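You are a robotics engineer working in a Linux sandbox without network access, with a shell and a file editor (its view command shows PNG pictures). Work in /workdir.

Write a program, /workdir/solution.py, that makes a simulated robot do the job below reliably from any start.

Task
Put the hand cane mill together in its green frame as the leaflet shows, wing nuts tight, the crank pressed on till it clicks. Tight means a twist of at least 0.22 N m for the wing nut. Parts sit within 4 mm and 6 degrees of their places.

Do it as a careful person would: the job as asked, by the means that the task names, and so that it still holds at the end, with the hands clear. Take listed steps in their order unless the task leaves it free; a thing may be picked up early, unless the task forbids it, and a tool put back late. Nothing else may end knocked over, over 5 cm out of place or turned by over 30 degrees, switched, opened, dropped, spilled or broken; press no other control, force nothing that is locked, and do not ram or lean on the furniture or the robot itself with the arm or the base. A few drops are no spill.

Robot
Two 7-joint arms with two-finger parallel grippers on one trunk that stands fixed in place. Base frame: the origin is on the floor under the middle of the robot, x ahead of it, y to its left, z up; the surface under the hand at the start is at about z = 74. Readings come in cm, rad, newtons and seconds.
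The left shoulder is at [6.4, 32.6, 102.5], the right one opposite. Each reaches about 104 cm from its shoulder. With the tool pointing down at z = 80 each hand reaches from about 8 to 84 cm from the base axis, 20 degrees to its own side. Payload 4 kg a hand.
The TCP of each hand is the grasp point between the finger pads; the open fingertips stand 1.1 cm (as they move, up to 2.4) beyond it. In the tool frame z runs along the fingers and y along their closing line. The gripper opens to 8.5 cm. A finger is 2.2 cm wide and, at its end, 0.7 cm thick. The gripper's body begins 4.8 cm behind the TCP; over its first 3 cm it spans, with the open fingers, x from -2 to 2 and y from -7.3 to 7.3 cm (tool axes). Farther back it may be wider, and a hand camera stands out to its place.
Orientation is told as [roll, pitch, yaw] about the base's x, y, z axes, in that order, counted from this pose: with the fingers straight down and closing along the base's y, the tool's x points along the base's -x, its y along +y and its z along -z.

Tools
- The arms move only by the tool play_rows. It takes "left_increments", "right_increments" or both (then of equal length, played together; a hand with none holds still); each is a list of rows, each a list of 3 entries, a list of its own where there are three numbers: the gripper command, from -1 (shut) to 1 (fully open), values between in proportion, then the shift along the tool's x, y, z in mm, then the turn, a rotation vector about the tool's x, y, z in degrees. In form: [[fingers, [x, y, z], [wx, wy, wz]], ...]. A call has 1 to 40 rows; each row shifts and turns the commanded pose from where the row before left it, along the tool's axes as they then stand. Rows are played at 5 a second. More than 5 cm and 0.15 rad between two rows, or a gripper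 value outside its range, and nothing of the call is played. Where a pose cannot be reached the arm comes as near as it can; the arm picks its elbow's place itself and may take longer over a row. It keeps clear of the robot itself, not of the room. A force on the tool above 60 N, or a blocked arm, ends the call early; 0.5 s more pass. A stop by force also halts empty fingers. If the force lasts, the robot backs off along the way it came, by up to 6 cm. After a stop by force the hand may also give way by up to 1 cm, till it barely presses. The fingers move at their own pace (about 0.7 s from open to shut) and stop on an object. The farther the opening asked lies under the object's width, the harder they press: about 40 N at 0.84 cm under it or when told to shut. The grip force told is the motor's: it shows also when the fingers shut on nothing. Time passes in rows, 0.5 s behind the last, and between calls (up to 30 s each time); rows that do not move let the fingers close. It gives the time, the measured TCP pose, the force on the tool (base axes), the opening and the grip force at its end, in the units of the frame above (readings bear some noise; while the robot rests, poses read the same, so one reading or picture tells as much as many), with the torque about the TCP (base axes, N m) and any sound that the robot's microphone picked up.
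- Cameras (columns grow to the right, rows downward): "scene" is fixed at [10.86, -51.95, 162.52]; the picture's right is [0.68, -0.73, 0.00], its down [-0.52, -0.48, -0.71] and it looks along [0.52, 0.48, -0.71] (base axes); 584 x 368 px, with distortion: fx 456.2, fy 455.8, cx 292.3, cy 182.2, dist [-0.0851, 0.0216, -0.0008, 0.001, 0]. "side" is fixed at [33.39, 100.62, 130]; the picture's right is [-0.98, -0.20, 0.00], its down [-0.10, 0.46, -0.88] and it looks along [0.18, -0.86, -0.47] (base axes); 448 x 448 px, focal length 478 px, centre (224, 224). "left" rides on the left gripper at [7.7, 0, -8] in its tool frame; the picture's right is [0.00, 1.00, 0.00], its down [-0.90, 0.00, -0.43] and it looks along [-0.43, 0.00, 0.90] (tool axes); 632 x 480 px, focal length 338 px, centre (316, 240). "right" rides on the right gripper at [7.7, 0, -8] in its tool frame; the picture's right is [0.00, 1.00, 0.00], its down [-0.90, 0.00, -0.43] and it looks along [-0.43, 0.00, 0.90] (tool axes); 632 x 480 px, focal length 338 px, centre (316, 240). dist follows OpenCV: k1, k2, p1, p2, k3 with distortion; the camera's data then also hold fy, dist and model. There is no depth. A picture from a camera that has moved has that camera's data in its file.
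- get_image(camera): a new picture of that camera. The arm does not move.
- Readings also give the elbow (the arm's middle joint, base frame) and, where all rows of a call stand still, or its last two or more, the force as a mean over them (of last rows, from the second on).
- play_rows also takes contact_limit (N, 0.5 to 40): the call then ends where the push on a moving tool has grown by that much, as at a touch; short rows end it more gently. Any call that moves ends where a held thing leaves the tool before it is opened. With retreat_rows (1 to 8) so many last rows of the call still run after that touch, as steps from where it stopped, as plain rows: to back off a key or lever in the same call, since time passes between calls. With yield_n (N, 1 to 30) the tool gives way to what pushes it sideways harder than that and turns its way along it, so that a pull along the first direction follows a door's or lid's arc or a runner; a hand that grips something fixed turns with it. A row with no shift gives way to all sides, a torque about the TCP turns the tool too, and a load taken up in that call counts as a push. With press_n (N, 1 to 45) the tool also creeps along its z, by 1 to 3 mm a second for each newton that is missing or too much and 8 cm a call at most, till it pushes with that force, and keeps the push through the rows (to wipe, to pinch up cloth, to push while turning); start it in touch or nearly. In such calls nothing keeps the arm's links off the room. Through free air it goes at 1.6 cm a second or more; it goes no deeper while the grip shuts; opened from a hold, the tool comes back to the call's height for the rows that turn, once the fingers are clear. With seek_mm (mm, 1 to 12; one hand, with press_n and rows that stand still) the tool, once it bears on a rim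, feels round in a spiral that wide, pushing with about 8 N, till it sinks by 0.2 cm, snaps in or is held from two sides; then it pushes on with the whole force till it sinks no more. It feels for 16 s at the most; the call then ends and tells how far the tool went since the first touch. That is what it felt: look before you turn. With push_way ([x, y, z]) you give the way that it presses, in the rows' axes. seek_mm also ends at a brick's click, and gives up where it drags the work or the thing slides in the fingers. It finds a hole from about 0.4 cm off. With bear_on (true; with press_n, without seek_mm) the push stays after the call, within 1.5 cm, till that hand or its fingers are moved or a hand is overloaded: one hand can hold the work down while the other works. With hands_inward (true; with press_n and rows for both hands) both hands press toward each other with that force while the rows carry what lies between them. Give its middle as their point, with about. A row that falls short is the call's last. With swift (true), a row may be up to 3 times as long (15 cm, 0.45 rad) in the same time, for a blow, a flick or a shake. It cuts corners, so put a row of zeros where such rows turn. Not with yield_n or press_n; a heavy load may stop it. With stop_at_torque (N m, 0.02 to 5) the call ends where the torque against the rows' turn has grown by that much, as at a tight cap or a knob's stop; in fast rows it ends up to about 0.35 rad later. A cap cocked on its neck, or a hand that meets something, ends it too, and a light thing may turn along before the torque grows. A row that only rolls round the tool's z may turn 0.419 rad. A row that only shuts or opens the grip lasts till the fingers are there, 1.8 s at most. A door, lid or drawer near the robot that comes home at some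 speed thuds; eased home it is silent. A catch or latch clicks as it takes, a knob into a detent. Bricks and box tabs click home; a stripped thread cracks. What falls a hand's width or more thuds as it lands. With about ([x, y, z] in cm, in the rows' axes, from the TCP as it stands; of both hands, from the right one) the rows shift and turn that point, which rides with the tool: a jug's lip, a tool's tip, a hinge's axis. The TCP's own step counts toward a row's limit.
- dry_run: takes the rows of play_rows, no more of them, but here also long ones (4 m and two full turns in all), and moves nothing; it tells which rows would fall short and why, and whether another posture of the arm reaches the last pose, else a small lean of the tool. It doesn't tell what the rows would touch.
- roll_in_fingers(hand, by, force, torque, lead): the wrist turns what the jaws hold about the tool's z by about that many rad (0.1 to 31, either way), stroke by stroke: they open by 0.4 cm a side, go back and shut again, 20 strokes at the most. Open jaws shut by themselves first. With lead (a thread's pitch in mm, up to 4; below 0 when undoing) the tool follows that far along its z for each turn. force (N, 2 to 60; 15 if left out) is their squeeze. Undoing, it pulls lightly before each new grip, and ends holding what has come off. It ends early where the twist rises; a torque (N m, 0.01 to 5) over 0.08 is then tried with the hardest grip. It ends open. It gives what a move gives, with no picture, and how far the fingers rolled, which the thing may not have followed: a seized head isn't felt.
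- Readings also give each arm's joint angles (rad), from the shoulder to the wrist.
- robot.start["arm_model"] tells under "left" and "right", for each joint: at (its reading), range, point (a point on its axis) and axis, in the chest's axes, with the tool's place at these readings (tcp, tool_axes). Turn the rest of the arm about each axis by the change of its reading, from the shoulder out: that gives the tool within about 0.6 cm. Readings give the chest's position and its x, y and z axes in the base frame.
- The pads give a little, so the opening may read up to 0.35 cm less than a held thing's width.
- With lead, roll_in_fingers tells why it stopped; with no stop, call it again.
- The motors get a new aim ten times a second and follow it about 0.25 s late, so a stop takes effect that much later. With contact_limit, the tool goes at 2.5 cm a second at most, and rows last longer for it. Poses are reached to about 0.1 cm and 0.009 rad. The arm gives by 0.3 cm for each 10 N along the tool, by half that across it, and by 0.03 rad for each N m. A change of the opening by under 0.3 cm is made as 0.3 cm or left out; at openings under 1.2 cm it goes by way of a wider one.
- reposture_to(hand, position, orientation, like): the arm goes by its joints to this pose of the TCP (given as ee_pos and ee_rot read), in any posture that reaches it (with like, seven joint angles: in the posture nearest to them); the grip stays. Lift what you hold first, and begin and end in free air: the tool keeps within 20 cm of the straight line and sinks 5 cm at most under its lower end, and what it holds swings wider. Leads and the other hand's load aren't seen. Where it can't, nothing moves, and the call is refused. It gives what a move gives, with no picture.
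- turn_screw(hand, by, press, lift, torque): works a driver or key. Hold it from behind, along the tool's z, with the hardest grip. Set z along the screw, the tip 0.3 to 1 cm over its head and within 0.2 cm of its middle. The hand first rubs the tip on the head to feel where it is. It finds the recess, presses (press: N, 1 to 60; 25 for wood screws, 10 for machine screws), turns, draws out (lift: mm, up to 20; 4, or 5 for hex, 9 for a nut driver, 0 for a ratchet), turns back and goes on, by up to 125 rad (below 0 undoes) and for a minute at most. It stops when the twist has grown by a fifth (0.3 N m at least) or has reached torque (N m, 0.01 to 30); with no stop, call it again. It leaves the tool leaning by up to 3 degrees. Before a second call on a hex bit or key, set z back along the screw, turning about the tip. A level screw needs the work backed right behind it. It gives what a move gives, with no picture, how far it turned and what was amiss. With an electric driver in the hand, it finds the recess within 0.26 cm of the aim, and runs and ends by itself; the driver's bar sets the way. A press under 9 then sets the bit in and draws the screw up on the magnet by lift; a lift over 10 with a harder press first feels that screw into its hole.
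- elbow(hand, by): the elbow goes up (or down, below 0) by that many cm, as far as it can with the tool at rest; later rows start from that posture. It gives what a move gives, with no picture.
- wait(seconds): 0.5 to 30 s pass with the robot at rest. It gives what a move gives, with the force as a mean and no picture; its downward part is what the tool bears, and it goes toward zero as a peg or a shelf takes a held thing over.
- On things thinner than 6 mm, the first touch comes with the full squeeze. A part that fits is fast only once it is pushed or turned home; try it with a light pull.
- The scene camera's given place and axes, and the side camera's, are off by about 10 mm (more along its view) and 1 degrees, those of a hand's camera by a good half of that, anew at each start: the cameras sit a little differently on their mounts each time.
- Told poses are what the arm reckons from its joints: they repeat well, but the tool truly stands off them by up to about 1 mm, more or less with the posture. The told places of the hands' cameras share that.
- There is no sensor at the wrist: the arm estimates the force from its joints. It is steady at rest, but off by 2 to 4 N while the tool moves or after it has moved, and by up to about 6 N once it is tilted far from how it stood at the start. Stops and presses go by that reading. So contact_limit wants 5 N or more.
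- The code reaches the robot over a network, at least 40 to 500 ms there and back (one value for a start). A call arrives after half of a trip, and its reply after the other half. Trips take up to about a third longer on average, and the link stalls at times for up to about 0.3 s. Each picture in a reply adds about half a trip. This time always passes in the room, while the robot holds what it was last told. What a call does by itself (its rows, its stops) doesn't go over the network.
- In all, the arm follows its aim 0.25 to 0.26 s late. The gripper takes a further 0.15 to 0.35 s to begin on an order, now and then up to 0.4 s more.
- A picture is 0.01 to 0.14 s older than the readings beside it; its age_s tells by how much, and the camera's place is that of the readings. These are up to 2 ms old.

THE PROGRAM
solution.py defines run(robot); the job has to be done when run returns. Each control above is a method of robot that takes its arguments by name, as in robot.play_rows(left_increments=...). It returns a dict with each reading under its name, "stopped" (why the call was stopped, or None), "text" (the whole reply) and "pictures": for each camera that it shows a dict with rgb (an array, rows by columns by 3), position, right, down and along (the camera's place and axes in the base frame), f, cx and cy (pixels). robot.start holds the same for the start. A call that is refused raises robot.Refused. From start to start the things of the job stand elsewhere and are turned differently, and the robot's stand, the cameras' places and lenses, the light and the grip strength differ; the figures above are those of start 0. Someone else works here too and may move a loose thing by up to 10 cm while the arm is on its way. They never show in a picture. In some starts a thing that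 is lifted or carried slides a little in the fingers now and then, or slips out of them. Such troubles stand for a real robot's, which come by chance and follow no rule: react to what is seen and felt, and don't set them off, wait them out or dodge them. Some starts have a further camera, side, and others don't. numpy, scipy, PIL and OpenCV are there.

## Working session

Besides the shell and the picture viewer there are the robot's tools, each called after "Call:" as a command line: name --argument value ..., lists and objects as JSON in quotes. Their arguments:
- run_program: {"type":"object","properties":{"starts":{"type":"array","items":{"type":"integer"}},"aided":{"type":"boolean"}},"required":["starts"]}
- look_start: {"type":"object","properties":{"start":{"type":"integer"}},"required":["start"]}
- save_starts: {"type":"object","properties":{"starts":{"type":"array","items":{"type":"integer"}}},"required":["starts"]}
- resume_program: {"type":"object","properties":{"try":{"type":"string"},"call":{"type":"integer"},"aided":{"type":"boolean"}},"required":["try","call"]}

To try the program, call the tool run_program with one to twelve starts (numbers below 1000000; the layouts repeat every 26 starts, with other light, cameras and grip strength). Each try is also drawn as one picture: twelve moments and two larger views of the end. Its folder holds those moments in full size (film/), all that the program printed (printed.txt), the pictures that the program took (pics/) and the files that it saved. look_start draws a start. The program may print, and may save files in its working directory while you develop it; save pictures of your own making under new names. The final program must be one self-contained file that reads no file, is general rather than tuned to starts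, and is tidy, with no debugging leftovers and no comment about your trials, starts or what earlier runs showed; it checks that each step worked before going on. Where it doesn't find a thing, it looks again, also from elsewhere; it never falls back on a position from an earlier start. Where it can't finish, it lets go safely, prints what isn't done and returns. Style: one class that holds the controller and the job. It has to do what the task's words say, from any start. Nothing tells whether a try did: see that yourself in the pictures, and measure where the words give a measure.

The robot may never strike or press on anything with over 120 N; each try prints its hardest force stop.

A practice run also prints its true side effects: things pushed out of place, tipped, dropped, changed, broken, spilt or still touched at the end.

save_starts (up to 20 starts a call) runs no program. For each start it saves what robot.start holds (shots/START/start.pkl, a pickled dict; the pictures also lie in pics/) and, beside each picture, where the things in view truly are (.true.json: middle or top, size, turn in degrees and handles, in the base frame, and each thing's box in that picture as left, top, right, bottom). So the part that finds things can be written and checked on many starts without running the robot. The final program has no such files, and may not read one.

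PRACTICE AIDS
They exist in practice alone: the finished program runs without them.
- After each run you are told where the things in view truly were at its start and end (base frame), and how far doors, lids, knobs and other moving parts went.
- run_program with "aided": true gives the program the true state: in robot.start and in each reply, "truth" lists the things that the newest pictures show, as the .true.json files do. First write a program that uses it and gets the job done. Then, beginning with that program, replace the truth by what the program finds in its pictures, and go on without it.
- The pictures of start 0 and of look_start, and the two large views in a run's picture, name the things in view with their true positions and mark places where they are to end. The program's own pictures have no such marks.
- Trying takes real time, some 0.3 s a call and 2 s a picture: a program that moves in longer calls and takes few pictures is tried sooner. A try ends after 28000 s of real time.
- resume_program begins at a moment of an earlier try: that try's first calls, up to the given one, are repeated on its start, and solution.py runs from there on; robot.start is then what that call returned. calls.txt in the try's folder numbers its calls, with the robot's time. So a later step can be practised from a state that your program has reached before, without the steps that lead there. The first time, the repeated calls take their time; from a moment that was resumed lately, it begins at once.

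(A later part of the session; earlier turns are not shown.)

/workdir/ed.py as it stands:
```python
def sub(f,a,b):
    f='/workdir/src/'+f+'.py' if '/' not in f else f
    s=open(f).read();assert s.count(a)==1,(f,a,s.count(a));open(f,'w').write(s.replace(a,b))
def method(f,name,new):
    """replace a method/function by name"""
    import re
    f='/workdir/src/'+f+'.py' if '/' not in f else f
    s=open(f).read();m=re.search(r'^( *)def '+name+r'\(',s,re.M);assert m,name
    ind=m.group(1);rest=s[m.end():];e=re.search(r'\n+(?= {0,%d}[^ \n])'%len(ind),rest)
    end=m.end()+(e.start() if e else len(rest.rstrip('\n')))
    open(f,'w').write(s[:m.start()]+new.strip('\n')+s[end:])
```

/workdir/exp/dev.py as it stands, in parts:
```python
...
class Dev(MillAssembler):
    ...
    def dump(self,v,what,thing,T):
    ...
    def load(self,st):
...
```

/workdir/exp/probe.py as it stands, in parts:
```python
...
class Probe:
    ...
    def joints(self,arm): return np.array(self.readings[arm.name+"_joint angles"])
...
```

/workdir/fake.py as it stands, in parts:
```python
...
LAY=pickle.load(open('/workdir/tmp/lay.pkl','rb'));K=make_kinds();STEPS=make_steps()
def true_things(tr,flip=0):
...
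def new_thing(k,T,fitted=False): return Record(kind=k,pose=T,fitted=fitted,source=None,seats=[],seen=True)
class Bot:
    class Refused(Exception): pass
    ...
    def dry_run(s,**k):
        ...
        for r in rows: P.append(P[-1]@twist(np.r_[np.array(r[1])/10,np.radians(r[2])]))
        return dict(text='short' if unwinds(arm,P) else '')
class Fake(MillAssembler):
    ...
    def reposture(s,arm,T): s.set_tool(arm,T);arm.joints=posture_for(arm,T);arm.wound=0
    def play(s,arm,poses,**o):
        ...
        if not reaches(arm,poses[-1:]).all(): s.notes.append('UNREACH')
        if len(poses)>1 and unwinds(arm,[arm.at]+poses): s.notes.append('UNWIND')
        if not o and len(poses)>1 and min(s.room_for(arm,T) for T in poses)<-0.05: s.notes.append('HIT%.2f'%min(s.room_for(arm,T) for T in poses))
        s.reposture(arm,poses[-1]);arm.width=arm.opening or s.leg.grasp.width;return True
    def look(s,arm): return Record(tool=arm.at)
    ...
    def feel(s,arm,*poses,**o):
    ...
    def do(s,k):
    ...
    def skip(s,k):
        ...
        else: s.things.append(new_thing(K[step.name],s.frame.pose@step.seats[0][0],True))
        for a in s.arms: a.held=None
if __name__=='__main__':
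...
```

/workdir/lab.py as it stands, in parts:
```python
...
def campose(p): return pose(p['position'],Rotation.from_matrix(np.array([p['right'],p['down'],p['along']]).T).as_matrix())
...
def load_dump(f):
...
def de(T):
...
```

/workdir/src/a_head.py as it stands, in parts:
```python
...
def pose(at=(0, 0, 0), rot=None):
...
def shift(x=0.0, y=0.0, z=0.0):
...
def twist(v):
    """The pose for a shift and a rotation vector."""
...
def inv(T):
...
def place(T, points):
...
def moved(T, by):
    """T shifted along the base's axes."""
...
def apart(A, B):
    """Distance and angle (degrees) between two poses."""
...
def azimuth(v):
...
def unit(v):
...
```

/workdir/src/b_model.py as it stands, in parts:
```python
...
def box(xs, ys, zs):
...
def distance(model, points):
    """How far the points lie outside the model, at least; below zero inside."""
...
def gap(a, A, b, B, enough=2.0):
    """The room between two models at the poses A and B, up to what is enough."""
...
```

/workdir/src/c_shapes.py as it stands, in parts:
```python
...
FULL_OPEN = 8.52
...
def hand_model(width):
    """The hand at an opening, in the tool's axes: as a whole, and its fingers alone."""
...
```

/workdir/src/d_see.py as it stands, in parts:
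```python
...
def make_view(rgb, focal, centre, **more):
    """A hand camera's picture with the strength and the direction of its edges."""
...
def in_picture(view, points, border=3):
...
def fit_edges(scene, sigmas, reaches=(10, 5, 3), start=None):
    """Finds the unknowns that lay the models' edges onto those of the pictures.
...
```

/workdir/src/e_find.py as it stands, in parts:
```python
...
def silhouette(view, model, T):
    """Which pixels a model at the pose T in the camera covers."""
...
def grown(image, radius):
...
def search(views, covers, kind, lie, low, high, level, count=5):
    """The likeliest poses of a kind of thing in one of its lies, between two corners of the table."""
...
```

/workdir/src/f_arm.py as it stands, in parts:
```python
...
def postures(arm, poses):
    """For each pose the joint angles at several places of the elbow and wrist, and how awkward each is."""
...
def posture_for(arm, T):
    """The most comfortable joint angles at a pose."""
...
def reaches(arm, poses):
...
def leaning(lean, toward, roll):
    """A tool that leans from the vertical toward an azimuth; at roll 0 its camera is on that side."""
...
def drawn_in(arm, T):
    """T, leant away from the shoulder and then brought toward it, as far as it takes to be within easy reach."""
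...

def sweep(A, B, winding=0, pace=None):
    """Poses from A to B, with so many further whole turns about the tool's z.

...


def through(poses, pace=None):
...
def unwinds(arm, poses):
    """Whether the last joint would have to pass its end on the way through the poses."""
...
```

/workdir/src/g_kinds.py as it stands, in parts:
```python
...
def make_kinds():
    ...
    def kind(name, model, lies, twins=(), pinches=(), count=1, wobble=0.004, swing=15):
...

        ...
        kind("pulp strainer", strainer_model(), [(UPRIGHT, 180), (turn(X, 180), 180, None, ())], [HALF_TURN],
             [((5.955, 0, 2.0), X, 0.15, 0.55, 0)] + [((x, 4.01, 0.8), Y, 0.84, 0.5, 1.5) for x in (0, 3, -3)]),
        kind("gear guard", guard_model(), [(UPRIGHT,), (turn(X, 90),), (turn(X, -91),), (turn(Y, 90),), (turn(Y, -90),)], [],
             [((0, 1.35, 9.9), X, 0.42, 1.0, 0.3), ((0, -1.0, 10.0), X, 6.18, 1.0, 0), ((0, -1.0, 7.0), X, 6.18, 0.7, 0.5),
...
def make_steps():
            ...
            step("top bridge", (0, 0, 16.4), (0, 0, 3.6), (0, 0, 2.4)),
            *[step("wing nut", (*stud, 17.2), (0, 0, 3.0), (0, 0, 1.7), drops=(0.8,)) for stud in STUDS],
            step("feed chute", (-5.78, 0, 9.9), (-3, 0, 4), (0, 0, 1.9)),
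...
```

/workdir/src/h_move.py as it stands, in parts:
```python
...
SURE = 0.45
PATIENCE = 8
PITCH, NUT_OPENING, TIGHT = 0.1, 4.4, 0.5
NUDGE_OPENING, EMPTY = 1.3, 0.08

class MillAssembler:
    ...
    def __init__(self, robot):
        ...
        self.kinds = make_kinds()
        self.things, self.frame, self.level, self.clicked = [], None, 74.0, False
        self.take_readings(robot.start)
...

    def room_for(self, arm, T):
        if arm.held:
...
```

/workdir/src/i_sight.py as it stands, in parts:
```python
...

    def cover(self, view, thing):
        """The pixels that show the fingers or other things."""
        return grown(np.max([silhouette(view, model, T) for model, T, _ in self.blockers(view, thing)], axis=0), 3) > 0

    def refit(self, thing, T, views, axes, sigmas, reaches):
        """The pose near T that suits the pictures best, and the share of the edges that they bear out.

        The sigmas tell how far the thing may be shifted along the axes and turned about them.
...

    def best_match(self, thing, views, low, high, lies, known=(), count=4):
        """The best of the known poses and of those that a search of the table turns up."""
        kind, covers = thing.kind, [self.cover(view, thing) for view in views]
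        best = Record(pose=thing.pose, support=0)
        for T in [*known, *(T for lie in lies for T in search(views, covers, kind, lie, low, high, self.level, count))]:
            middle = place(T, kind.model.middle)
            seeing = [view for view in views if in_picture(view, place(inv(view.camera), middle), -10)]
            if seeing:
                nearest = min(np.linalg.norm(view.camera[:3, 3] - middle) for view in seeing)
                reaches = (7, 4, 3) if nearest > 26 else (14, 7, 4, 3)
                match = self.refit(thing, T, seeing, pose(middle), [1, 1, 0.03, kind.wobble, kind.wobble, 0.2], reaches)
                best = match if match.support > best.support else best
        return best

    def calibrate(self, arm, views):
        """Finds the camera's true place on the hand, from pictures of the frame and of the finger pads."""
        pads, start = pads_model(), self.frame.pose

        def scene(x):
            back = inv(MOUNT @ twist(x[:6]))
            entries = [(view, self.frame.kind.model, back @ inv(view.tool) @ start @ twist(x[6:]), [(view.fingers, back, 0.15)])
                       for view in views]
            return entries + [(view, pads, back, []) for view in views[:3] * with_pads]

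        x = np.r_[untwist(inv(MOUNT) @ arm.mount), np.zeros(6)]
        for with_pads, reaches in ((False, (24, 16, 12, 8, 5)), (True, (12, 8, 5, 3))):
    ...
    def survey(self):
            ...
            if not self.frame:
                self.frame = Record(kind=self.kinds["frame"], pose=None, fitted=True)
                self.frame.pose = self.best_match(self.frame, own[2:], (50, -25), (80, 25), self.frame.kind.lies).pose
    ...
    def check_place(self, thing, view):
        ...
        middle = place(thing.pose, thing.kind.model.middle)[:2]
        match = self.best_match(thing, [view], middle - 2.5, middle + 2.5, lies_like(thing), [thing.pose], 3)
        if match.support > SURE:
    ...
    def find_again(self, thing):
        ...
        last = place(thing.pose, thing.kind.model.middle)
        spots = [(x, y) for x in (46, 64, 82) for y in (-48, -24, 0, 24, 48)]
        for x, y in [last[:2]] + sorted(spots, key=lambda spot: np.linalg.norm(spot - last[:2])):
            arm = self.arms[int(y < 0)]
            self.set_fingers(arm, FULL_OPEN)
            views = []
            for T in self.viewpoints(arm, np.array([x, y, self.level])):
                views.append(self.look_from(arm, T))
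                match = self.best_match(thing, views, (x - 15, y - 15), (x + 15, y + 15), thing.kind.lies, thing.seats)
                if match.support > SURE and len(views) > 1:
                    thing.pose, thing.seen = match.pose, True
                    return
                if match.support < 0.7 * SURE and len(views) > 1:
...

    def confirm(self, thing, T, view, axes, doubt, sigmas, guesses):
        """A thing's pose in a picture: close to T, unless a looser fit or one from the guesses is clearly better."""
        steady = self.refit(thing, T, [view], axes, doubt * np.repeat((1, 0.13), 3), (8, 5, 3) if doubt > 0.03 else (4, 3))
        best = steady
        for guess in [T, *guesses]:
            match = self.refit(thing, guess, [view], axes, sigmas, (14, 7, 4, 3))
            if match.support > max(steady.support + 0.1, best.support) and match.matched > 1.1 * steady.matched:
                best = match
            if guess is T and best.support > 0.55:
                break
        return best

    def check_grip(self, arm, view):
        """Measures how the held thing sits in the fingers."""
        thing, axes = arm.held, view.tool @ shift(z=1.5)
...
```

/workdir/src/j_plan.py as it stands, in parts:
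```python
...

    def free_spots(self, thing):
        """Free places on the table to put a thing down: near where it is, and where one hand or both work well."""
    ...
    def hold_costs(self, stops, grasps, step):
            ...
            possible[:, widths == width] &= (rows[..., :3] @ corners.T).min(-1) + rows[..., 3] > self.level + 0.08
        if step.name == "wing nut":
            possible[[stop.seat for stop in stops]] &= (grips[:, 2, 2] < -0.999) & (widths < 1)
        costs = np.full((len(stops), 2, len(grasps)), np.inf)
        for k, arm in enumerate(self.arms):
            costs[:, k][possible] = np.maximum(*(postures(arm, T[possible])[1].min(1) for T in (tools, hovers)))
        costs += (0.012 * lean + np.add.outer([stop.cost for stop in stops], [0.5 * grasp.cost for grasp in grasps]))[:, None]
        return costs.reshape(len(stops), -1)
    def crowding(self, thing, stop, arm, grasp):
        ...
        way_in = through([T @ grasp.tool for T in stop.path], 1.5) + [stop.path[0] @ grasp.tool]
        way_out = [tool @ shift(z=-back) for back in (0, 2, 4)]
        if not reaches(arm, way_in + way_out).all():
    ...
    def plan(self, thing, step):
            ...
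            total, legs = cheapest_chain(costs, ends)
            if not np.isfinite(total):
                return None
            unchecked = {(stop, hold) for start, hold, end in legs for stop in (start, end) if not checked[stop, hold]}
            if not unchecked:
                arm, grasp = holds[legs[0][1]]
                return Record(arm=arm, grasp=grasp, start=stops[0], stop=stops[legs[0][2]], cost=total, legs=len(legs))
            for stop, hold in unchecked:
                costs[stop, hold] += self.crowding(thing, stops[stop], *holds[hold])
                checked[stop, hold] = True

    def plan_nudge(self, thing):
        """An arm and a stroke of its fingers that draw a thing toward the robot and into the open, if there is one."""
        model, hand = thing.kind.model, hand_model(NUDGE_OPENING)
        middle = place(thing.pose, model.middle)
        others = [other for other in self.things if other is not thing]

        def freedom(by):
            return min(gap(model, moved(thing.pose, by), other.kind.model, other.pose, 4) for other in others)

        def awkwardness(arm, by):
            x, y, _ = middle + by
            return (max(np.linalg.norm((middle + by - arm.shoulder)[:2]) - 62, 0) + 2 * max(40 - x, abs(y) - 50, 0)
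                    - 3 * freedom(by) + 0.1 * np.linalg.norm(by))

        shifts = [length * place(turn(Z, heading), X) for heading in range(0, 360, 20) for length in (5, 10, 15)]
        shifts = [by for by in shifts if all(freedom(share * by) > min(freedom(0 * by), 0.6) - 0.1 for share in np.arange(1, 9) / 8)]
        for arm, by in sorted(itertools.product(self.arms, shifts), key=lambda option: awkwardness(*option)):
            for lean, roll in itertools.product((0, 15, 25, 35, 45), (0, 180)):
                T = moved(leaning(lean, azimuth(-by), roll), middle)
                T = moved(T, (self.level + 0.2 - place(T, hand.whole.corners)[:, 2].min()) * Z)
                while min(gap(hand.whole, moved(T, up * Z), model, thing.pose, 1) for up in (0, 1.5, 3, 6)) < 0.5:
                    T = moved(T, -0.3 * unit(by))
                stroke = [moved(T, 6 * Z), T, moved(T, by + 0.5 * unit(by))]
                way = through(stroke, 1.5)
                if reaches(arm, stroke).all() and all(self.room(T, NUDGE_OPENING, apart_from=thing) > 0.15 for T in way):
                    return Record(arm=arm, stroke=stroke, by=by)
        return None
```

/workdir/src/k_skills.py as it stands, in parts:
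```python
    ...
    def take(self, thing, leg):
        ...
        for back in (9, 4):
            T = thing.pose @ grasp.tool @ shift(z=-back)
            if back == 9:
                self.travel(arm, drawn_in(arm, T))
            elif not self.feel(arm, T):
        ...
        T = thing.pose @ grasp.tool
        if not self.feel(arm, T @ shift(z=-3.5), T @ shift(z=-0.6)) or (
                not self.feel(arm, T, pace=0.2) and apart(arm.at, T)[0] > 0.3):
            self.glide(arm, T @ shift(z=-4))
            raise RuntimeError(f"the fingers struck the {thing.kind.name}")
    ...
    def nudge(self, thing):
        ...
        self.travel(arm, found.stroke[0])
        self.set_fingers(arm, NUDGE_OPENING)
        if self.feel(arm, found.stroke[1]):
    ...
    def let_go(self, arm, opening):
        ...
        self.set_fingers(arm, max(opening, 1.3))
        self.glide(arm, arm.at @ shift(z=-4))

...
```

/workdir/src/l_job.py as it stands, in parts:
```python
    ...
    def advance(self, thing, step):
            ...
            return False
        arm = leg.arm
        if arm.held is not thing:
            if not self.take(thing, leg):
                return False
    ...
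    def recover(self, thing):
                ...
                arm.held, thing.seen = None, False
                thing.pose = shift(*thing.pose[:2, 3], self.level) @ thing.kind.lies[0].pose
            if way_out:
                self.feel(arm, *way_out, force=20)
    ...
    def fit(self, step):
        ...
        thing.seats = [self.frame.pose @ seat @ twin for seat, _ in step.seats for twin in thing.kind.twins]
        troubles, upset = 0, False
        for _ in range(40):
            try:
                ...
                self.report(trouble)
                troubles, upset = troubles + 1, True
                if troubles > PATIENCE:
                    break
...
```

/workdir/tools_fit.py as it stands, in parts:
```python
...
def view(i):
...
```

```bash
cd /workdir && cat > tmp/d1.py <<'P'
from fake import *
def upto(n,k):
    m=Fake(n)
    for j in range(k): m.skip(j)
    return m
print(Fake(0).arms[0].limits)
for n,k in ((17,12),(11,1),(23,1)):
    m=upto(n,k);step=STEPS[k]
    for th in [t for t in m.things if t.kind.name==step.name and not t.fitted]:
        stops,ends=m.stops_for(th,step);G=grasps_of(th.kind);C=m.hold_costs(stops,G,step);holds=list(itertools.product(m.arms,G))
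        def ok(i): return [(holds[h][0].name[0],holds[h][1].width,de(stops[i].pose@holds[h][1].tool),float(round(C[i,h]+m.crowding(th,stops[i],*holds[h]),1))) for h in np.flatnonzero(np.isfinite(C[i]))]
        print(n,k,th.pose[:2,3].round(),azimuth(th.pose[:3,0]),len(G),len(stops),'start',ok(0),cheapest_chain(C,ends)[0],LAY[n])
        print(sorted({(g.width,de(th.pose@g.tool).split(' ')[0]) for g in G if (th.pose@g.tool)[2,2]<-.3}))
P
python -c "exec(open('tmp/d1.py').read())" | cut -c1-1200; grep -h CAL runs/02*/log.txt | cut -c1-140 | head -20
```

```text
[[-3.054 -2.199 -3.054  0.035 -3.054 -2.042 -3.054]
 [ 3.054  2.199  3.054  2.531  3.054  2.042  3.054]]
17 12 [ 97. -28.] 96.00000000000001 184 122 start [('r', 5.66, 'lean60@6 cam6', inf), ('r', 5.66, 'lean45@6 cam-174', inf), ('r', 5.66, 'lean45@6 cam6', inf), ('r', 5.66, 'lean30@6 cam-174', inf), ('r', 5.66, 'lean30@6 cam6', inf), ('r', 5.66, 'lean60@6 cam6', inf), ('r', 5.66, 'lean45@6 cam-174', inf), ('r', 5.66, 'lean45@6 cam6', inf)] 6.738734911265817 (-5, np.float64(-1.4097564137326999))
[(0.21, 'lean0@0'), (0.21, 'lean15@-84'), (0.21, 'lean15@96'), (0.21, 'lean30@-84'), (0.21, 'lean30@96'), (0.21, 'lean45@-84'), (0.21, 'lean45@96'), (5.66, 'lean0@0'), (5.66, 'lean15@-174'), (5.66, 'lean15@6'), (5.66, 'lean30@-174'), (5.66, 'lean30@6'), (5.66, 'lean45@-174'), (5.66, 'lean45@6'), (5.66, 'lean60@-174'), (5.66, 'lean60@6'), (5.92, 'lean0@0'), (5.92, 'lean15@-84'), (5.92, 'lean15@96'), (5.92, 'lean30@-84'), (5.92, 'lean30@96'), (5.92, 'lean45@-84'), (5.92, 'lean45@96'), (5.92, 'lean60@-84'), (5.92, 'lean60@96')]
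11 1 [93. 39.] -174.00000000000003 72 33 start [] inf (5, np.float64(8.359426725532318))
[(0.15, 'lean0@0'), (0.15, 'lean15@-84'), (0.15, 'lean15@96'), (0.15, 'lean30@-84'), (0.15, 'lean30@96'), (0.15, 'lean45@-84'), (0.15, 'lean45@96'), (0.15, 'lean60@-84'), (0.15, 'lean60@96'), (0.84, 'lean0@0'), (0.84, 'lean15@-174'), (0.84, 'lean15@6')]
23 1 [91. 44.] -13.999999999999998 72 33 start [] inf (10, np.float64(10.680523433858482))
[(0.15, 'lean0@0'), (0.15, 'lean15@-104'), (0.15, 'lean15@76'), (0.15, 'lean30@-104'), (0.15, 'lean30@76'), (0.15, 'lean45@-104'), (0.15, 'lean45@76'), (0.15, 'lean60@-104'), (0.15, 'lean60@76'), (0.84, 'lean0@0'), (0.84, 'lean15@-14'), (0.84, 'lean15@166')]
21 t42 CAL left [ 0.01 -0.02  0.87] [-0.57 -0.14 -0.39] [63.97 -0.06 74.1 ] -0.03
43 t77 CAL right [ 0.26 -0.42  0.14] [ 0.53  0.1  -0.14] [63.92  0.03 74.  ] -0.01
21 t44 CAL left [0.1  0.37 0.42] [ 0.09 -0.21 -0.29] [63.97  9.95 74.02] 0.01
42 t75 CAL right [ 0.61 -0.35 -0.6 ] [0.38 0.4  0.44] [63.96  9.91 73.96] -0.01
21 t48 CAL left [-0.16  0.44 -1.24] [0.05 0.01 0.72] [63.95  0.01 74.04] 0.0
43 t90 CAL right [-0.15 -0.63 -0.75] [-0.04 -0.1  -0.22] [64.09  0.04 73.99] -0.13
21 t42 CAL left [ 0.08 -0.18 -1.59] [-0.57  0.09  0.14] [63.93  0.08 74.07] -0.0
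43 t76 CAL right [-0.24 -0.32  0.37] [0.33 0.4  0.  ] [64.04  0.09 74.01] 0.02
21 t50 CAL left [-0.26  0.05 -0.61] [-0.71  0.64  0.75] [63.95 10.01 74.1 ] 0.02
42 t86 CAL right [ 0.28 -0.55 -0.26] [-0.41  0.18  0.05] [63.98  9.99 73.96] -0.01
21 t48 CAL left [0.22 0.1  0.1 ] [ 0.31  0.67 -0.55] [63.88 -0.02 74.18] -0.04
43 t90 CAL right [-0.56 -0.16  0.66] [0.11 0.15 0.22] [63.91 -0.04 73.96] 0.0
```

```bash
cd /workdir && cat > tmp/lay.py <<'P'
from fake import *
out={}
for s in range(26):
    p=start(s)['pictures']['scene']
    A=np.array([[p['f'],0,p['cx']-.5],[0,p.get('fy',p['f']),p['cy']-.5],[0,0,1]]);B=A.copy();B[1,1]=p['f']
    rgb=cv2.undistort(p['rgb'],A,np.array(p.get('dist',[0]*5),float),None,B)
    v=make_view(rgb,p['f'],(p['cx'],p['cy']),camera=campose(p))
    th=[t for t in true_things(truth(s)) if t.kind.model.radius>5 and 'er' != t.kind.name[-2:] or 'strainer' in t.kind.name]
    best=None
    for a,b in itertools.product((0,-.015,.015),repeat=2):
        x,sup=fit_edges(lambda x:[(v,t.kind.model,inv(v.camera@twist(x))@t.pose,[]) for t in th],[1,1,2,.02,.02,.02],(12,8,5,3),[0,0,0,a,b,0])
        q=sup[:,0].sum()/sup[:,1].sum()
        if not best or q>best[0]: best=q,x
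    C=v.camera@twist(best[1])
    def sc(k,T):
        x,sup=fit_edges(lambda x:[(v,k.model,inv(C)@T@twist(x),[])],[1.2,1.2,.1,.001,.001,.002],(12,8,5,3));return sup[0,0]/sup[0,1],(T@twist(x))[:3,3]
    f=max((sc(K['frame'],shift(64,y,74)) for y in np.arange(-10,11,2.5)),key=lambda r:r[0])
    l=max((sc(K['leaflet'],shift(86,y,74)) for y in range(-24,25,3)),key=lambda r:r[0])
    out[s]=(5*round(f[1][1]/5),l[1][1]);print(s,'%.2f %.2f'%(best[0],f[0]),f[1][:2].round(1),l[1][:2].round(1),LAY[s][0])
pickle.dump(out,open('tmp/lay.pkl','wb'))
P
python -c "exec(open('tmp/lay.py').read())"
```

```text
0 0.58 0.57 [64.1 10.1] [85.9  6.6] 10
1 0.58 0.70 [64.   0.1] [86.9  6.6] 0
2 0.70 0.70 [64. -5.] [ 83.  -11.8] -5
3 0.70 0.65 [64.  0.] [84.5 -3.9] 0
4 0.67 0.66 [64.1 -0.1] [83.7 -0.5] 0
5 0.66 0.71 [64.   0.1] [85.5 -9.3] 0
6 0.71 0.59 [63.9 10.1] [84.7 14. ] 10
7 0.70 0.69 [64.  10.1] [85.6  8.2] 10
8 0.62 0.65 [64.1  0.2] [84.5 -4.4] 0
9 0.68 0.62 [64.   0.1] [85.6 -1.2] 0
10 0.64 0.63 [64. 10.] [85.7  2. ] 10
11 0.68 0.70 [64.  5.] [84.1  7.6] 5
12 0.75 0.68 [63.9 -5. ] [84.5 -9.3] -5
13 0.69 0.68 [64.  -0.1] [84.2  4.5] 0
14 0.56 0.43 [64.1 -0.1] [82.4  2. ] 0
15 0.59 0.71 [64.1  5.2] [86.8  6.1] 5
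16 0.74 0.71 [ 63.9 -10. ] [83.  -7.5] -10
17 0.64 0.67 [64.  -0.1] [86.5  4.3] -5
18 0.69 0.72 [64. 10.] [86.  13.2] 10
19 0.70 0.63 [63.9 -0. ] [87.1 -2. ] 0
20 0.66 0.69 [64. -0.] [82.7 -0.2] 0
21 0.63 0.70 [64.1  0.2] [85.8  1.6] 0
22 0.66 0.70 [64.1  9.9] [85.6 10.4] 10
23 0.65 0.71 [64. 10.] [86.2 11. ] 10
24 0.68 0.72 [64.  -0.1] [86.4  3.9] 0
25 0.72 0.68 [64.  -0.1] [84.6  0.3] 0
```

```bash
cd /workdir && ls runs/026_start23/v*_find.pkl | head -4; cat > tmp/lies.py <<'P'
from lab import *
fs=sorted(glob.glob('runs/026_*/v*_place.pkl'))
seen={}
for f in fs:
    d=pickle.load(open(f,'rb'));n=d['things'][d['thing']][0]
    seen.setdefault((n,f.split('/')[1]),f)
rows=[]
for (n,r),f in sorted(seen.items()):
    m,v,t,d=load_dump(f);mid=place(d['after'],t.kind.model.middle)[:2];cov=[m.cover(v,t)];out=[]
    for lie in t.kind.lies:
        c=[m.refit(t,T,[v],pose(place(T,t.kind.model.middle)),[1,1,.03,t.kind.wobble,t.kind.wobble,.2],(14,7,4,3)) for T in search([v],cov,t.kind,lie,mid-4,mid+4,74,3)]
        b=max(c,key=lambda c:c.support) if c else Record(support=0,matched=0);out.append('%.2f/%4.0f'%(b.support,b.matched))
    print('%-13s'%n,r[9:],' '.join(out))
P
python -c "exec(open('tmp/lies.py').read())"
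```

```text
runs/026_start23/v0062_find.pkl
runs/026_start23/v0065_find.pkl
runs/026_start23/v0068_find.pkl
runs/026_start23/v0071_find.pkl
crank         3 0.78/ 758 0.29/ 268
feed chute    3 0.79/ 976 0.56/ 404
gear guard    3 0.80/ 572 0.38/ 381 0.33/ 347 0.43/ 485 0.47/ 519
gear guard    7 0.76/ 674 0.27/ 271 0.28/ 340 0.35/ 380 0.33/ 365
gear guard    8 0.83/ 646 0.33/ 266 0.30/ 271 0.32/ 366 0.35/ 403
juice pan     17 0.77/1841 0.42/ 328 0.88/ 857
juice pan     23 0.78/1759 0.42/ 481 0.83/ 952
juice pan     3 0.79/1620 0.41/ 319 0.84/ 703
juice pan     5 0.80/1686 0.38/ 302 0.87/ 861
juice pan     7 0.75/1630 0.35/ 403 0.78/ 774
juice pan     8 0.77/1666 0.42/ 872 0.84/ 847
long roller   3 0.28/ 256 0.27/ 261
long roller   7 0.18/ 171 0.19/ 150
long roller   8 0.27/ 228 0.28/ 218
pulp strainer 17 0.84/1786 0.72/1292
pulp strainer 3 0.87/1640 0.62/1002
pulp strainer 5 0.84/1581 0.59/1101
pulp strainer 7 0.90/1755 0.65/1035
pulp strainer 8 0.91/1933 0.60/ 996
short block   3 0.69/ 240 0.40/ 166 0.42/ 203 0.33/ 172
short block   7 0.65/ 218 0.39/ 159 0.46/ 286 0.38/ 192
short block   8 0.73/ 260 0.44/ 200 0.48/ 307 0.36/ 194
short roller  17 0.25/ 196 0.33/ 323
short roller  3 0.19/ 147 0.32/ 288
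short roller  5 0.26/ 182 0.32/ 271
short roller  7 0.34/ 325 0.32/ 280
short roller  8 0.16/ 142 0.31/ 274
tall block    17 0.73/ 599 0.28/ 174 0.38/ 254
tall block    3 0.71/ 535 0.29/ 161 0.34/ 208
tall block    5 0.69/ 545 0.32/ 142 0.35/ 217
tall block    7 0.66/ 503 0.26/ 147 0.31/ 193
tall block    8 0.72/ 565 0.34/ 160 0.35/ 233
top bridge    3 0.84/ 748 0.65/ 439
top bridge    7 0.81/ 730 0.55/ 376
top bridge    8 0.87/ 890 0.55/ 447
wing nut      3 0.58/ 201 0.57/ 187 0.24/  86 0.28/  90
wing nut      7 0.61/ 206 0.56/ 198 0.34/ 117 0.27/  83
```

```bash
cd /workdir && cat > tmp/e1.py <<'P'
from ed import *
sub('f_arm','''def sweep(A, B''','''def backed(arm, T, back):
    """The tool drawn back along its fingers, as straight as the arm's reach allows."""
    return drawn_in(arm, T @ shift(z=-back))


def sweep(A, B''')
sub('g_kinds','''[((5.955, 0, 2.0), X, 0.15, 0.55, 0)] + [((x, 4.01, 0.8), Y, 0.84, 0.5, 1.5) for x in (0, 3, -3)]),''',
'''[((5.955, 0, 2.0), X, 0.15, 0.55, 0)]
             + [((x, 4.01, z), Y, 0.84, 0.5, 1.5) for x in (0, 3, -3) for z in (0.8, 1.1)]),''')
sub('g_kinds','(0, 0, 3.0), (0, 0, 1.7), drops','(0, 0, 2.5), (0, 0, 1.7), drops')
sub('h_move','self.things, self.frame, self.level, self.clicked = [], None, 74.0, False','self.things, self.frame, self.level = [], None, 74.0\n        self.clicked, self.setbacks, self.aim = False, [], None')
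sub('h_move','NUDGE_OPENING, EMPTY = 1.3, 0.08','EMPTY = 0.08')
method('i_sight','cover','''
    def cover(self, view, thing):
        """The pixels that show the fingers, or other things that this one doesn't lie on."""
        under = self.kinds["roller rest"].model if "roller" in thing.kind.name else None
        masks = [silhouette(view, model, T) for model, T, _ in self.blockers(view, thing) if model is not under]
        return grown(np.max(masks, axis=0), 3) > 0
''')
method('i_sight','best_match','''
    def best_match(self, thing, views, low, high, lies, known=(), count=4):
        """The best of the known poses and of those that a search of the table turns up.

        Of the lies that suit one place, the one that explains more edges is preferred.
        """
        kind, covers = thing.kind, [self.cover(view, thing) for view in views]
        found = [T for lie in lies for T in search(views, covers, kind, lie, low, high, self.level, count)]
        matches = [Record(pose=thing.pose, support=0, matched=0)]
        for T, height in [(T, 0.03) for T in found] + [(T, 0.2) for T in known]:
            middle = place(T, kind.model.middle)
            seeing = [view for view in views if in_picture(view, place(inv(view.camera), middle), -10)]
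            if seeing:
                nearest = min(np.linalg.norm(view.camera[:3, 3] - middle) for view in seeing)
                height = height if self.near_seat(thing, T) else 0.03
                matches.append(self.refit(thing, T, seeing, pose(middle), [1, 1, height, kind.wobble, kind.wobble, 0.2],
                                          (7, 4, 3) if nearest > 26 else (14, 7, 4, 3)))
        best = max(matches, key=lambda match: match.support)
        rivals = [match for match in matches if apart(*(T @ pose(kind.model.middle) for T in (match.pose, best.pose)))[0] < 2]
        return max(rivals, key=lambda match: match.support ** 3 * match.matched)

    @staticmethod
    def near_seat(thing, T):
        return any(apart(T, seat)[0] < 3 for seat in thing.seats)
''')
sub('i_sight','''for T, height in [(T, 0.03) for T in found] + [(T, 0.2) for T in known]:''','for T in [*known, *found]:')
sub('i_sight','height = height if self.near_seat(thing, T) else 0.03','height = 0.3 if self.near_seat(thing, T) else 0.03')
sub('i_sight','self.frame = Record(kind=self.kinds["frame"], pose=None, fitted=True)','self.frame = Record(kind=self.kinds["frame"], pose=shift(x=100), fitted=True, seats=[])')
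sub('i_sight','''        match = self.best_match(thing, [view], middle - 2.5, middle + 2.5, lies_like(thing), [thing.pose], 3)''',
'''        known = [thing.pose, *thing.seats * self.near_seat(thing, thing.pose)]
        match = self.best_match(thing, [view], middle - 2.5, middle + 2.5, lies_like(thing), known, 3)''')
sub('i_sight','''            self.set_fingers(arm, FULL_OPEN)
            views = []
            for T in self.viewpoints(arm, np.array([x, y, self.level])):
                views.append(self.look_from(arm, T))
                match = self.best_match(thing, views, (x - 15, y - 15), (x + 15, y + 15), thing.kind.lies, thing.seats)
''','''            views = []
            for T in self.viewpoints(arm, np.array([x, y, self.level])):
                self.travel(arm, T)
                self.set_fingers(arm, FULL_OPEN)
                views.append(self.look(arm))
                match = self.best_match(thing, views, (x - 15, y - 15), (x + 15, y + 15), thing.kind.lies, known)
''')
sub('i_sight','''        spots = [(x, y) for x in (46, 64, 82)''','''        known = [T for T in (thing.pose, thing.source, *thing.seats) if T is not None]
        spots = [(x, y) for x in (46, 64, 82)''')
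method('i_sight','confirm','''
    def confirm(self, thing, T, view, axes, doubt, sigmas, guesses):
        """A thing's pose in a picture: close to T, unless a looser fit or one from the guesses is clearly better."""
        steady = self.refit(thing, T, [view], axes, doubt * np.repeat((1, 0.13), 3), (8, 5, 3) if doubt > 0.03 else (4, 3))
        best, least = steady, self.freedom(thing, steady.pose, 0) - 0.2
        for guess in [T, *guesses]:
            match = self.refit(thing, guess, [view], axes, sigmas, (14, 7, 4, 3))
            if (match.support > max(steady.support + 0.1, best.support) and match.matched > 1.1 * steady.matched
                    and self.freedom(thing, match.pose, 0) > least):
                best = match
            if guess is T and best.support > 0.55:
                break
        return best
''')
sub('h_move','''    def room_for(self''','''    def freedom(self, thing, T, enough):
        """How far a thing at the pose T stays from all others; below zero it would cut into one."""
        return min(gap(thing.kind.model, T, other.kind.model, other.pose, enough) for other in self.things if other is not thing)

    def room_for(self''')
method('j_plan','free_spots','''
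    def drawbacks(self, thing, spots):
        """How much the things round each spot of the table would hinder a hand that takes a thing there."""
        columns = (spots[:, None] + np.outer((0.3, 3, 6), Z)).reshape(-1, 3)
        free = np.min([distance(other.kind.model, place(inv(other.pose), columns)).reshape(-1, 3).min(1)
                       for other in self.things if other is not thing], axis=0) - thing.kind.model.radius
        return 4 * (7 - free).clip(0) + 40 * (1.5 - free).clip(0, 1)

    def free_spots(self, thing):
        """Free places on the table to put a thing down: near where it is, and where one hand or both work well."""
        grid = box(np.arange(38, 82, 3), np.arange(-51, 52, 3), (self.level,))
        drawbacks = self.drawbacks(thing, grid)
        wishes = [thing.pose[:2, 3], (46, -14), (46, 14), (58, -32), (58, 32)]
        return grid[list({np.argmin(np.linalg.norm(grid[:, :2] - wish, axis=1) + drawbacks) for wish in wishes})]
''')
sub('j_plan','''        costs += (0.012 * lean''','''        for arm, failed in self.setbacks:
            alike = np.linalg.norm((tools - failed)[..., :3, :] * (4, 4, 4, 1), axis=(-2, -1)) < 1.5
            costs[:, self.arms.index(arm)][alike] += 3
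        costs += (0.012 * lean''')
sub('j_plan','way_out = [tool @ shift(z=-back) for back in (0, 2, 4)]','way_out = [tool] + [backed(arm, tool, back) for back in (2, 4, 6.5, 9)]')
sub('j_plan','''            unchecked = {(stop, hold) for start, hold, end in legs for stop in (start, end) if not checked[stop, hold]}
''','''            unchecked = [(stop, hold) for start, hold, end in legs for stop in (start, end) if not checked[stop, hold]]
''')
sub('j_plan','''            for stop, hold in unchecked:
                costs[stop, hold] += self.crowding(thing, stops[stop], *holds[hold])
                checked[stop, hold] = True
''','''            for stop, hold in sorted(set(unchecked)):
                costs[stop, hold] += self.crowding(thing, stops[stop], *holds[hold])
                checked[stop, hold] = True
                if costs[stop, hold] == np.inf:
                    break
''')
sub('j_plan','if not np.isfinite(total):','if total > HOPELESS:')
sub('h_move','PATIENCE = 8','PATIENCE, HOPELESS = 12, 25')
method('j_plan','plan_nudge','''
    def plan_nudge(self, thing):
        """An arm and a stroke of its fingers that draw a thing toward the robot and into the open, if there is one."""
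        model = thing.kind.model
        middle = np.r_[place(thing.pose, model.middle)[:2], self.level]
        least = self.freedom(thing, thing.pose, 0.6) - 0.1
        shifts = []
        for way in (place(turn(Z, heading), X) for heading in range(0, 360, 15)):
            clear = itertools.takewhile(lambda n: self.freedom(thing, moved(thing.pose, n * way), 0.6) > least, range(1, 21))
            shifts += [n * way for n in clear if n % 4 == 0]
        spots = middle + np.reshape(shifts, (-1, 3))
        costs = (self.drawbacks(thing, spots) + 0.3 * np.linalg.norm(spots - middle, axis=1)
                 + 3 * np.maximum(40 - spots[:, 0], np.abs(spots[:, 1]) - 50).clip(0)
                 + 2 * (np.min([np.linalg.norm((spots - arm.shoulder)[:, :2], axis=1) for arm in self.arms], axis=0) - 64).clip(0))
        arms = sorted(self.arms, key=lambda arm: np.linalg.norm(middle - arm.shoulder))
        grips = [(1.3, 0), (1.3, 0.5), (1.3, -0.5), (0.1, 0.5), (0.1, -0.5), (0.1, 1), (0.1, -1)]
        for by in (spots - middle)[np.argsort(costs)]:
            for (opening, aside), lean, roll in itertools.product(grips, (0, 15, 25, 35, 45), (0, 180)):
                hand = hand_model(opening)
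                T = moved(leaning(lean, azimuth(-by), roll), middle + aside * np.cross(Z, unit(by)))
                T = moved(T, (self.level + 0.2 - place(T, hand.whole.corners)[:, 2].min()) * Z)
                if not any(reaches(arm, [T])[0] for arm in arms):
                    continue
                while min(gap(hand.whole, moved(T, up * Z), model, thing.pose, 1) for up in (0, 1.5, 3, 6)) < 0.5:
                    T = moved(T, -0.3 * unit(by))
                stroke = [moved(T, 6 * Z), T, moved(T, by + 0.5 * unit(by))]
                able = [arm for arm in arms if reaches(arm, stroke).all()]
                if able and all(self.room(T, opening, apart_from=thing) > 0.15 for T in [stroke[1]] + through(stroke, 1.5)):
                    return Record(arm=able[0], opening=opening, stroke=stroke, by=by)
        return None
''')
sub('k_skills','self.set_fingers(arm, NUDGE_OPENING)','self.set_fingers(arm, found.opening)')
sub('k_skills','''            T = thing.pose @ grasp.tool @ shift(z=-back)
            if back == 9:
                self.travel(arm, drawn_in(arm, T))''','''            T = backed(arm, thing.pose @ grasp.tool, back)
            if back == 9:
                self.travel(arm, T)''')
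sub('k_skills','self.feel(arm, T @ shift(z=-3.5), T @ shift(z=-0.6))','self.feel(arm, backed(arm, T, 3.5), T @ shift(z=-0.6))')
sub('k_skills','self.glide(arm, T @ shift(z=-4))','self.glide(arm, backed(arm, T, 4))')
sub('k_skills','self.glide(arm, arm.at @ shift(z=-4))','self.glide(arm, backed(arm, arm.at, 4))')
sub('l_job','''        arm = leg.arm
''','''        arm = leg.arm
        self.aim = arm, (leg.stop if arm.held else leg.start).pose @ leg.grasp.tool
''')
sub('l_job','''        troubles, upset = 0, False
''','''        if step.name == "wing nut":
            thing.seats += [thing.seats[0] @ turn(Z, yaw) @ shift(z=0.4) for yaw in range(0, 180, 20)]
        troubles, upset, self.setbacks = 0, False, []
''')
sub('l_job','''                troubles, upset = troubles + 1, True
''','''                self.setbacks += [self.aim] * bool(self.aim)
                troubles, upset, self.aim = troubles + 1, True, None
''')
sub('l_job','''                thing.pose = shift(*thing.pose[:2, 3], self.level) @ thing.kind.lies[0].pose
''','''                thing.pose = shift(*place(thing.pose, thing.kind.model.middle)[:2], self.level) @ thing.kind.lies[0].pose
                way_out = way_out or [drawn_in(arm, moved(arm.at, 5 * Z))]
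''')
# fake: joint continuity
s=open('fake.py').read()
s=s.replace("return dict(text='short' if unwinds(arm,P) else '')","return dict(text='' if track(arm,P)[1] else 'short')")
s=s.replace("class Bot:","""def track(arm,P):
    q=arm.joints;ok=True;P=[T for A,B in zip(P,P[1:]) for T in sweep(A,B,0,3)]
    for a,c in zip(*postures(arm,P)):
        d=np.abs(a-q);d[:,[0,2]]*=min(1,2*abs(q[1]));sing=abs(q[5])<.3
        e=d.max(1)+0.15*np.where(np.isfinite(c),c,1e3);i=e.argmin()
        if d[i].max()>(1.7 if sing else 1.0) or e[i]>100: ok=False
        q=a[i]
    return q,ok
class Bot:""")
s=s.replace("""        if len(poses)>1 and unwinds(arm,[arm.at]+poses): s.notes.append('UNWIND')
""","""        q,ok=track(arm,[arm.at]+poses)
        if not ok: s.notes.append('UNWIND')
""").replace("s.reposture(arm,poses[-1]);arm.width","s.reposture(arm,poses[-1]);arm.joints=q;arm.width")
s=s.replace("for a in s.arms: a.held=None","for a in s.arms: a.held=None;s.reposture(a,moved(leaning(15,-20*a.side,0),(56,-52*a.side,102)));a.parked=True")
open('fake.py','w').write(s)
P
python -c "exec(open('tmp/e1.py').read())" && sed -i 's/self.arms.index(arm)\]\[alike\]/int(arm is self.arms[1])][alike]/' src/j_plan.py && export OMP_NUM_THREADS=1 OPENBLAS_NUM_THREADS=1 && (timeout 560 python fake.py $(seq 0 2 24) > tmp/f0.txt 2>&1 & timeout 560 python fake.py $(seq 1 2 25) > tmp/f1.txt 2>&1; wait); cat tmp/f0.txt tmp/f1.txt | cut -c1-230
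```

```text
0 ok  feed chute [array([ 88., -21.])] r w5.7 c9.7 lean30@-6 cam-6 | l w5.9 c3.4 lean0@0 cam-150 3s
2 ok  wing nut [array([53., -9.])] r w3.4 c12.1 lean1@-13 cam167 | !there is no clear way for the hand | UNWIND | l w0.3 c5.5 lean0@0 cam-60 4s
4 ok  feed chute [array([ 92., -34.])] r w5.9 c9.6 lean45@30 cam30 | r w5.9 c3.3 lean0@0 cam60 2s
8 ok  wing nut [array([79.,  2.])] nudge->[69. 19.] | l w3.4 c11.0 lean1@-44 cam136 | l w0.3 c4.3 lean0@0 cam0 3s
10 ok  wing nut [array([ 82., -30.])] nudge->[ 70. -42.] | r w3.4 c11.6 lean1@-57 cam123 | l w0.3 c3.7 lean0@0 cam60 3s
12 ok  gear guard [array([ 88., -43.])] r w4.1 c8.8 lean30@8 cam8 | r w6.2 c3.6 lean30@30 cam30 2s
12 ok  wing nut [array([54.,  7.])] r w3.4 c11.8 lean1@-85 cam95 | !there is no clear way for the hand | UNWIND | l w0.3 c5.5 lean0@0 cam-60 4s
14 ok  wing nut [array([75., -8.])] r w3.4 c18.3 lean4@-1 cam-1 | r w3.4 c11.7 lean6@90 cam-90 | l w0.3 c4.3 lean0@0 cam-30 6s
16 ok  juice pan [array([71.,  7.])] l w0.1 c4.2 lean0@0 cam1 | HIT-0.07 0s
16 ok  gear guard [array([ 92., -51.])] r w6.2 c8.6 lean45@4 cam4 | r w6.2 c3.6 lean15@-120 cam-120 2s
16 ok  wing nut [array([ 54., -21.])] r w3.4 c16.0 lean1@-138 cam-138 | l w3.4 c10.8 lean1@150 cam-30 | r w0.3 c4.4 lean0@0 cam30 8s
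18 ok  wing nut [array([ 84., -22.])] nudge->[ 74. -40.] | r w3.4 c11.6 lean1@-89 cam91 | l w0.3 c3.8 lean0@0 cam60 3s
22 ok  pulp strainer [array([89., 43.])] l w0.1 c7.3 lean30@36 cam36 | l w0.1 c3.4 lean0@0 cam-30 1s
5 ok  wing nut [array([52., -0.])] nudge->[41. -7.] | l w3.4 c10.8 lean1@-132 cam48 | l w0.3 c4.3 lean0@0 cam-30 7s
7 ok  wing nut [array([ 87., -23.])] nudge->[ 73. -37.] | r w3.4 c11.4 lean1@163 cam-17 | l w0.3 c3.7 lean0@0 cam-30 3s
9 ok  short block [array([ 79., -48.])] r w3.0 c9.6 lean45@44 cam-136 | r w2.1 c4.0 lean0@0 cam30 2s
9 ok  gear guard [array([ 71., -42.])] r w6.2 c6.8 lean0@0 cam-21 | l w6.2 c3.1 lean0@0 cam-60 2s
11 ok  pulp strainer [array([93., 39.])] l w0.8 c9.9 lean30@6 cam6 | l w0.1 c3.4 lean0@0 cam30 2s
13 ok  tall block [array([80., -2.])] l w3.0 c9.1 lean30@1 cam1 | r w2.1 c4.6 lean30@30 cam30 2s
15 ok  gear guard [array([ 80., -34.])] r w4.1 c8.3 lean15@-2 cam-2 | l w6.2 c3.0 lean0@0 cam-0 1s
17 ok  juice pan [array([74., 15.])] l w0.1 c7.1 lean0@0 cam-129 | l w0.1 c3.4 lean0@0 cam120 2s
17 ok  gear guard [array([ 89., -37.])] r w6.2 c8.4 lean45@-30 cam150 | l w6.2 c3.1 lean0@0 cam-0 2s
17 ok  feed chute [array([ 97., -28.])] r w5.7 c10.3 lean30@6 cam6 | r w5.9 c3.3 lean0@0 cam-0 2s
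19 ok  pulp strainer [array([86., 34.])] l w0.8 c9.2 lean15@5 cam5 | l w0.1 c3.4 lean0@0 cam-90 2s
21 ok  gear guard [array([ 89., -44.])] r w4.1 c9.1 lean30@18 cam18 | l w6.2 c3.0 lean0@0 cam30 1s
23 ok  pulp strainer [array([91., 44.])] l w0.8 c10.0 lean30@-14 cam-14 | l w0.1 c3.4 lean0@0 cam-30 2s
23 ok  wing nut [array([55., 20.])] nudge->[39. 24.] | r w3.4 c10.0 lean1@-119 cam61 | l w0.3 c3.7 lean0@0 cam-30 4s
23 ok  wing nut [array([ 80., -21.])] nudge->[ 70. -39.] | r w3.4 c11.3 lean1@-165 cam15 | l w0.3 c3.8 lean0@0 cam-30 3s
23 ok  feed chute [array([ 94., -25.])] r w5.7 c9.8 lean30@10 cam10 | r w5.9 c3.5 lean0@0 cam150 2s
25 ok  gear guard [array([ 78., -35.])] r w6.2 c7.0 lean15@-14 cam-14 | l w6.2 c3.0 lean0@0 cam-90 1s
```

```bash
cd /workdir && cat > tmp/d1.py <<'P'
from fake import *
class F(Fake):
    def follow_route(s,arm,T):
        a=arm.at;q=arm.joints;ok=super().follow_route(arm,T);print('route',arm.name,ok,a[:3,3],de(a),'->',T[:3,3],de(T),q.round(1),arm.joints.round(1),posture_for(arm,T).round(1),len(list(s.routes(arm,T))) if not ok else '');return ok
    def play(s,arm,poses,**o):
        n=len(s.notes);a=arm.at;r=super().play(arm,poses,**o)
        if len(s.notes)>n: print('  ',s.notes[n:],a[:3,3],de(a),poses[-1][:3,3],de(poses[-1]),o)
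        return r
def upto(n,k):
    m=F(n)
    for j in range(k): m.skip(j)
    return m
for n,k in ((2,10),(16,0)):
    m=upto(n,k);print(m.do(k))
P
python -c "exec(open('tmp/d1.py').read())" | cut -c1-300
```

```text
route right True [ 56. -52. 102.] lean15@-20 cam-20 -> [52.444 -8.448 85.567] lean1@-13 cam167 [-0.7  0.4 -0.6  1.5  0.3  1.  -0.2] [ 0.3  0.7 -0.4  1.5  0.3  1.   2.2] [ 0.1  0.8 -0.7  1.5  0.6  1.1  2. ] 
route right False [52.597 -8.484 78.688] lean1@-13 cam167 -> [45.97  14.019 78.592] lean66@48 cam64 [ 0.3  0.8 -0.4  1.6  0.4  0.8  2.1] [ 0.3  0.8 -0.4  1.6  0.4  0.8  2.1] [ 0.5  1.2 -0.5  2.2 -0.1 -1.3  0.6] 12
route right True [52.597 -8.484 78.688] lean1@-13 cam167 -> [ 52. -42. 110.] lean1@-13 cam167 [ 0.3  0.8 -0.4  1.6  0.4  0.8  2.1] [-0.5  0.4 -0.5  1.2  0.2  1.5  2.9] [-0.8  0.5 -1.   1.2  0.4  1.6  2.8] 
route right False [ 52. -42. 110.] lean66@48 cam64 -> [45.97  14.019 78.592] lean66@48 cam64 [-1.5  0.6 -1.   1.8 -0.8  1.   2.1] [-1.5  0.6 -1.   1.8 -0.8  1.   2.1] [ 0.5  1.2 -0.5  2.2 -0.1 -1.3  0.6] 14
route right False [ 52. -42. 110.] lean66@48 cam64 -> [57.97  32.019 78.592] lean66@48 cam64 [-1.5  0.6 -1.   1.8 -0.8  1.   2.1] [-1.5  0.6 -1.   1.8 -0.8  1.   2.1] [ 0.6  1.3 -0.5  1.4 -0.3 -0.7  0.8] 14
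route right True [ 52. -42. 110.] lean66@48 cam64 -> [ 52. -42. 110.] lean66@48 cam64 [-1.5  0.6 -1.   1.8 -0.8  1.   2.1] [-1.5  0.6 -1.   1.8 -0.8  1.   2.1] [-1.5  0.6 -1.   1.8 -0.8  1.   2.1] 
route right False [ 52. -42. 110.] lean66@48 cam64 -> [57.97  32.019 78.592] lean66@48 cam64 [-1.5  0.6 -1.   1.8 -0.8  1.   2.1] [-1.5  0.6 -1.   1.8 -0.8  1.   2.1] [ 0.6  1.3 -0.5  1.4 -0.3 -0.7  0.8] 14
   ['UNWIND'] [ 52. -42. 110.] lean66@48 cam64 [45.617 14.665 78.592] lean66@18 cam34 {}
route right True [ 52. -42. 110.] lean66@48 cam64 -> [45.617 14.665 78.592] lean66@18 cam34 [-1.5  0.6 -1.   1.8 -0.8  1.   2.1] [ 0.9  1.2 -0.6  1.9 -0.9 -1.5  0.5] [ 0.9  1.2 -0.6  1.9 -0.9 -1.5  0.5] 
route right True [42.153 13.533 78.19 ] lean66@18 cam34 -> [ 56. -52. 102.] lean15@-20 cam-20 [ 0.9  1.2 -0.5  2.  -0.9 -1.5  0.5] [-1.   0.5 -1.   1.5 -2.6 -1.1  2.7] [-0.7  0.4 -0.6  1.5  0.3  1.  -0.2] 
route left True [ 56.  52. 102.] lean15@20 cam20 -> [47.    15.    86.835] lean0@0 cam-60 [-0.7  0.4 -0.6  1.5  0.3  1.  -0.2] [ 0.1  0.6 -0.5  1.8  0.3  0.9  0.3] [ 0.1  0.6 -0.5  1.8  0.3  0.9  0.3] 
route left True [47.    15.    79.835] lean0@0 cam-60 -> [65.9    0.6   97.535] lean0@0 cam-0 [ 0.1  0.7 -0.4  1.8  0.4  0.7  0.3] [ 0.5  1.1 -0.3  0.3  0.3  1.8 -0.5] [ 0.5  1.1 -0.3  0.3  0.3  1.8 -0.5] 
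(True, 'r w3.4 c12.1 lean1@-13 cam167 | !there is no clear way for the hand | UNWIND | l w0.3 c5.5 lean0@0 cam-60 9s')
route left True [ 56.  52. 102.] lean15@20 cam20 -> [71.188 13.109 86.528] lean0@0 cam1 [-0.7  0.4 -0.6  1.5  0.3  1.  -0.2] [ 0.2  1.1 -0.3  0.6  0.3  1.4 -0.4] [ 0.2  1.1 -0.3  0.6  0.3  1.4 -0.4] 
   ['HIT-0.07'] [71.188 13.109 79.528] lean0@0 cam1 [ 56.39  -10.     95.428] lean0@0 cam90 {}
route left True [71.188 13.109 79.528] lean0@0 cam1 -> [ 56.39  -10.     95.428] lean0@0 cam90 [ 0.2  1.2 -0.3  0.7  0.3  1.3 -0.4] [ 0.6  1.  -0.3  0.6  0.2  1.6 -2.4] [ 0.6  1.  -0.3  0.6  0.2  1.6 -2.4] 
(True, 'l w0.1 c4.2 lean0@0 cam1 | HIT-0.07 1s')
```

```bash
cd /workdir && cat > tmp/d1.py <<'P'
from fake import *
for n in range(26):
    m=Fake(n)
    for t in m.things[2:]:
        if not t.kind.pinches or 'roller' in t.kind.name: continue
        f=[m.freedom(t,moved(t.pose,u*Z),2) for u in (0,1,2,3,5,8)]
        if min(f)<0.7: print(n,t.kind.name,place(t.pose,t.kind.model.middle)[:2].round(1),np.round(f,2))
P
python -c "exec(open('tmp/d1.py').read())" | cut -c1-300
```

```text
2 wing nut [53.1 -8.6] [0.44 0.42 1.1  1.59 2.   2.  ]
3 juice pan [75.3 14.8] [1.27 0.68 0.68 0.68 0.68 2.  ]
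8 juice pan [71.2 17.3] [1.17 0.47 0.47 0.55 0.47 2.  ]
12 juice pan [69.7 12.1] [1.28 0.64 0.6  0.6  0.6  1.41]
15 juice pan [73.1 21. ] [1.28 0.52 0.52 0.48 0.52 1.09]
15 tall block [72.7  9.1] [0.07 0.1  0.8  1.4  2.   2.  ]
16 juice pan [71.3  6.7] [ 1.28  0.28 -0.07 -0.07 -0.02  1.09]
17 juice pan [73.7 15.2] [0.77 0.38 0.38 0.51 0.38 1.94]
19 juice pan [69.6 15.7] [1.28 0.47 0.47 0.47 0.47 1.55]
19 top bridge [79.3 -4.5] [0.63 0.63 1.47 1.97 2.   2.  ]
20 juice pan [73.6 14.8] [0.69 0.55 0.55 0.55 0.55 1.53]
21 tall block [52.8 -3.7] [0.4  0.4  0.62 1.38 2.   2.  ]
21 wing nut [52.8  9. ] [0.66 0.67 1.41 2.   2.   2.  ]
23 tall block [52.6  6.2] [0.42 0.42 0.78 1.46 2.   2.  ]
23 wing nut [55.4 19.5] [0.22 0.27 1.1  1.89 2.   2.  ]
24 juice pan [73.5 16. ] [1.28 0.28 0.18 0.18 0.18 1.09]
```

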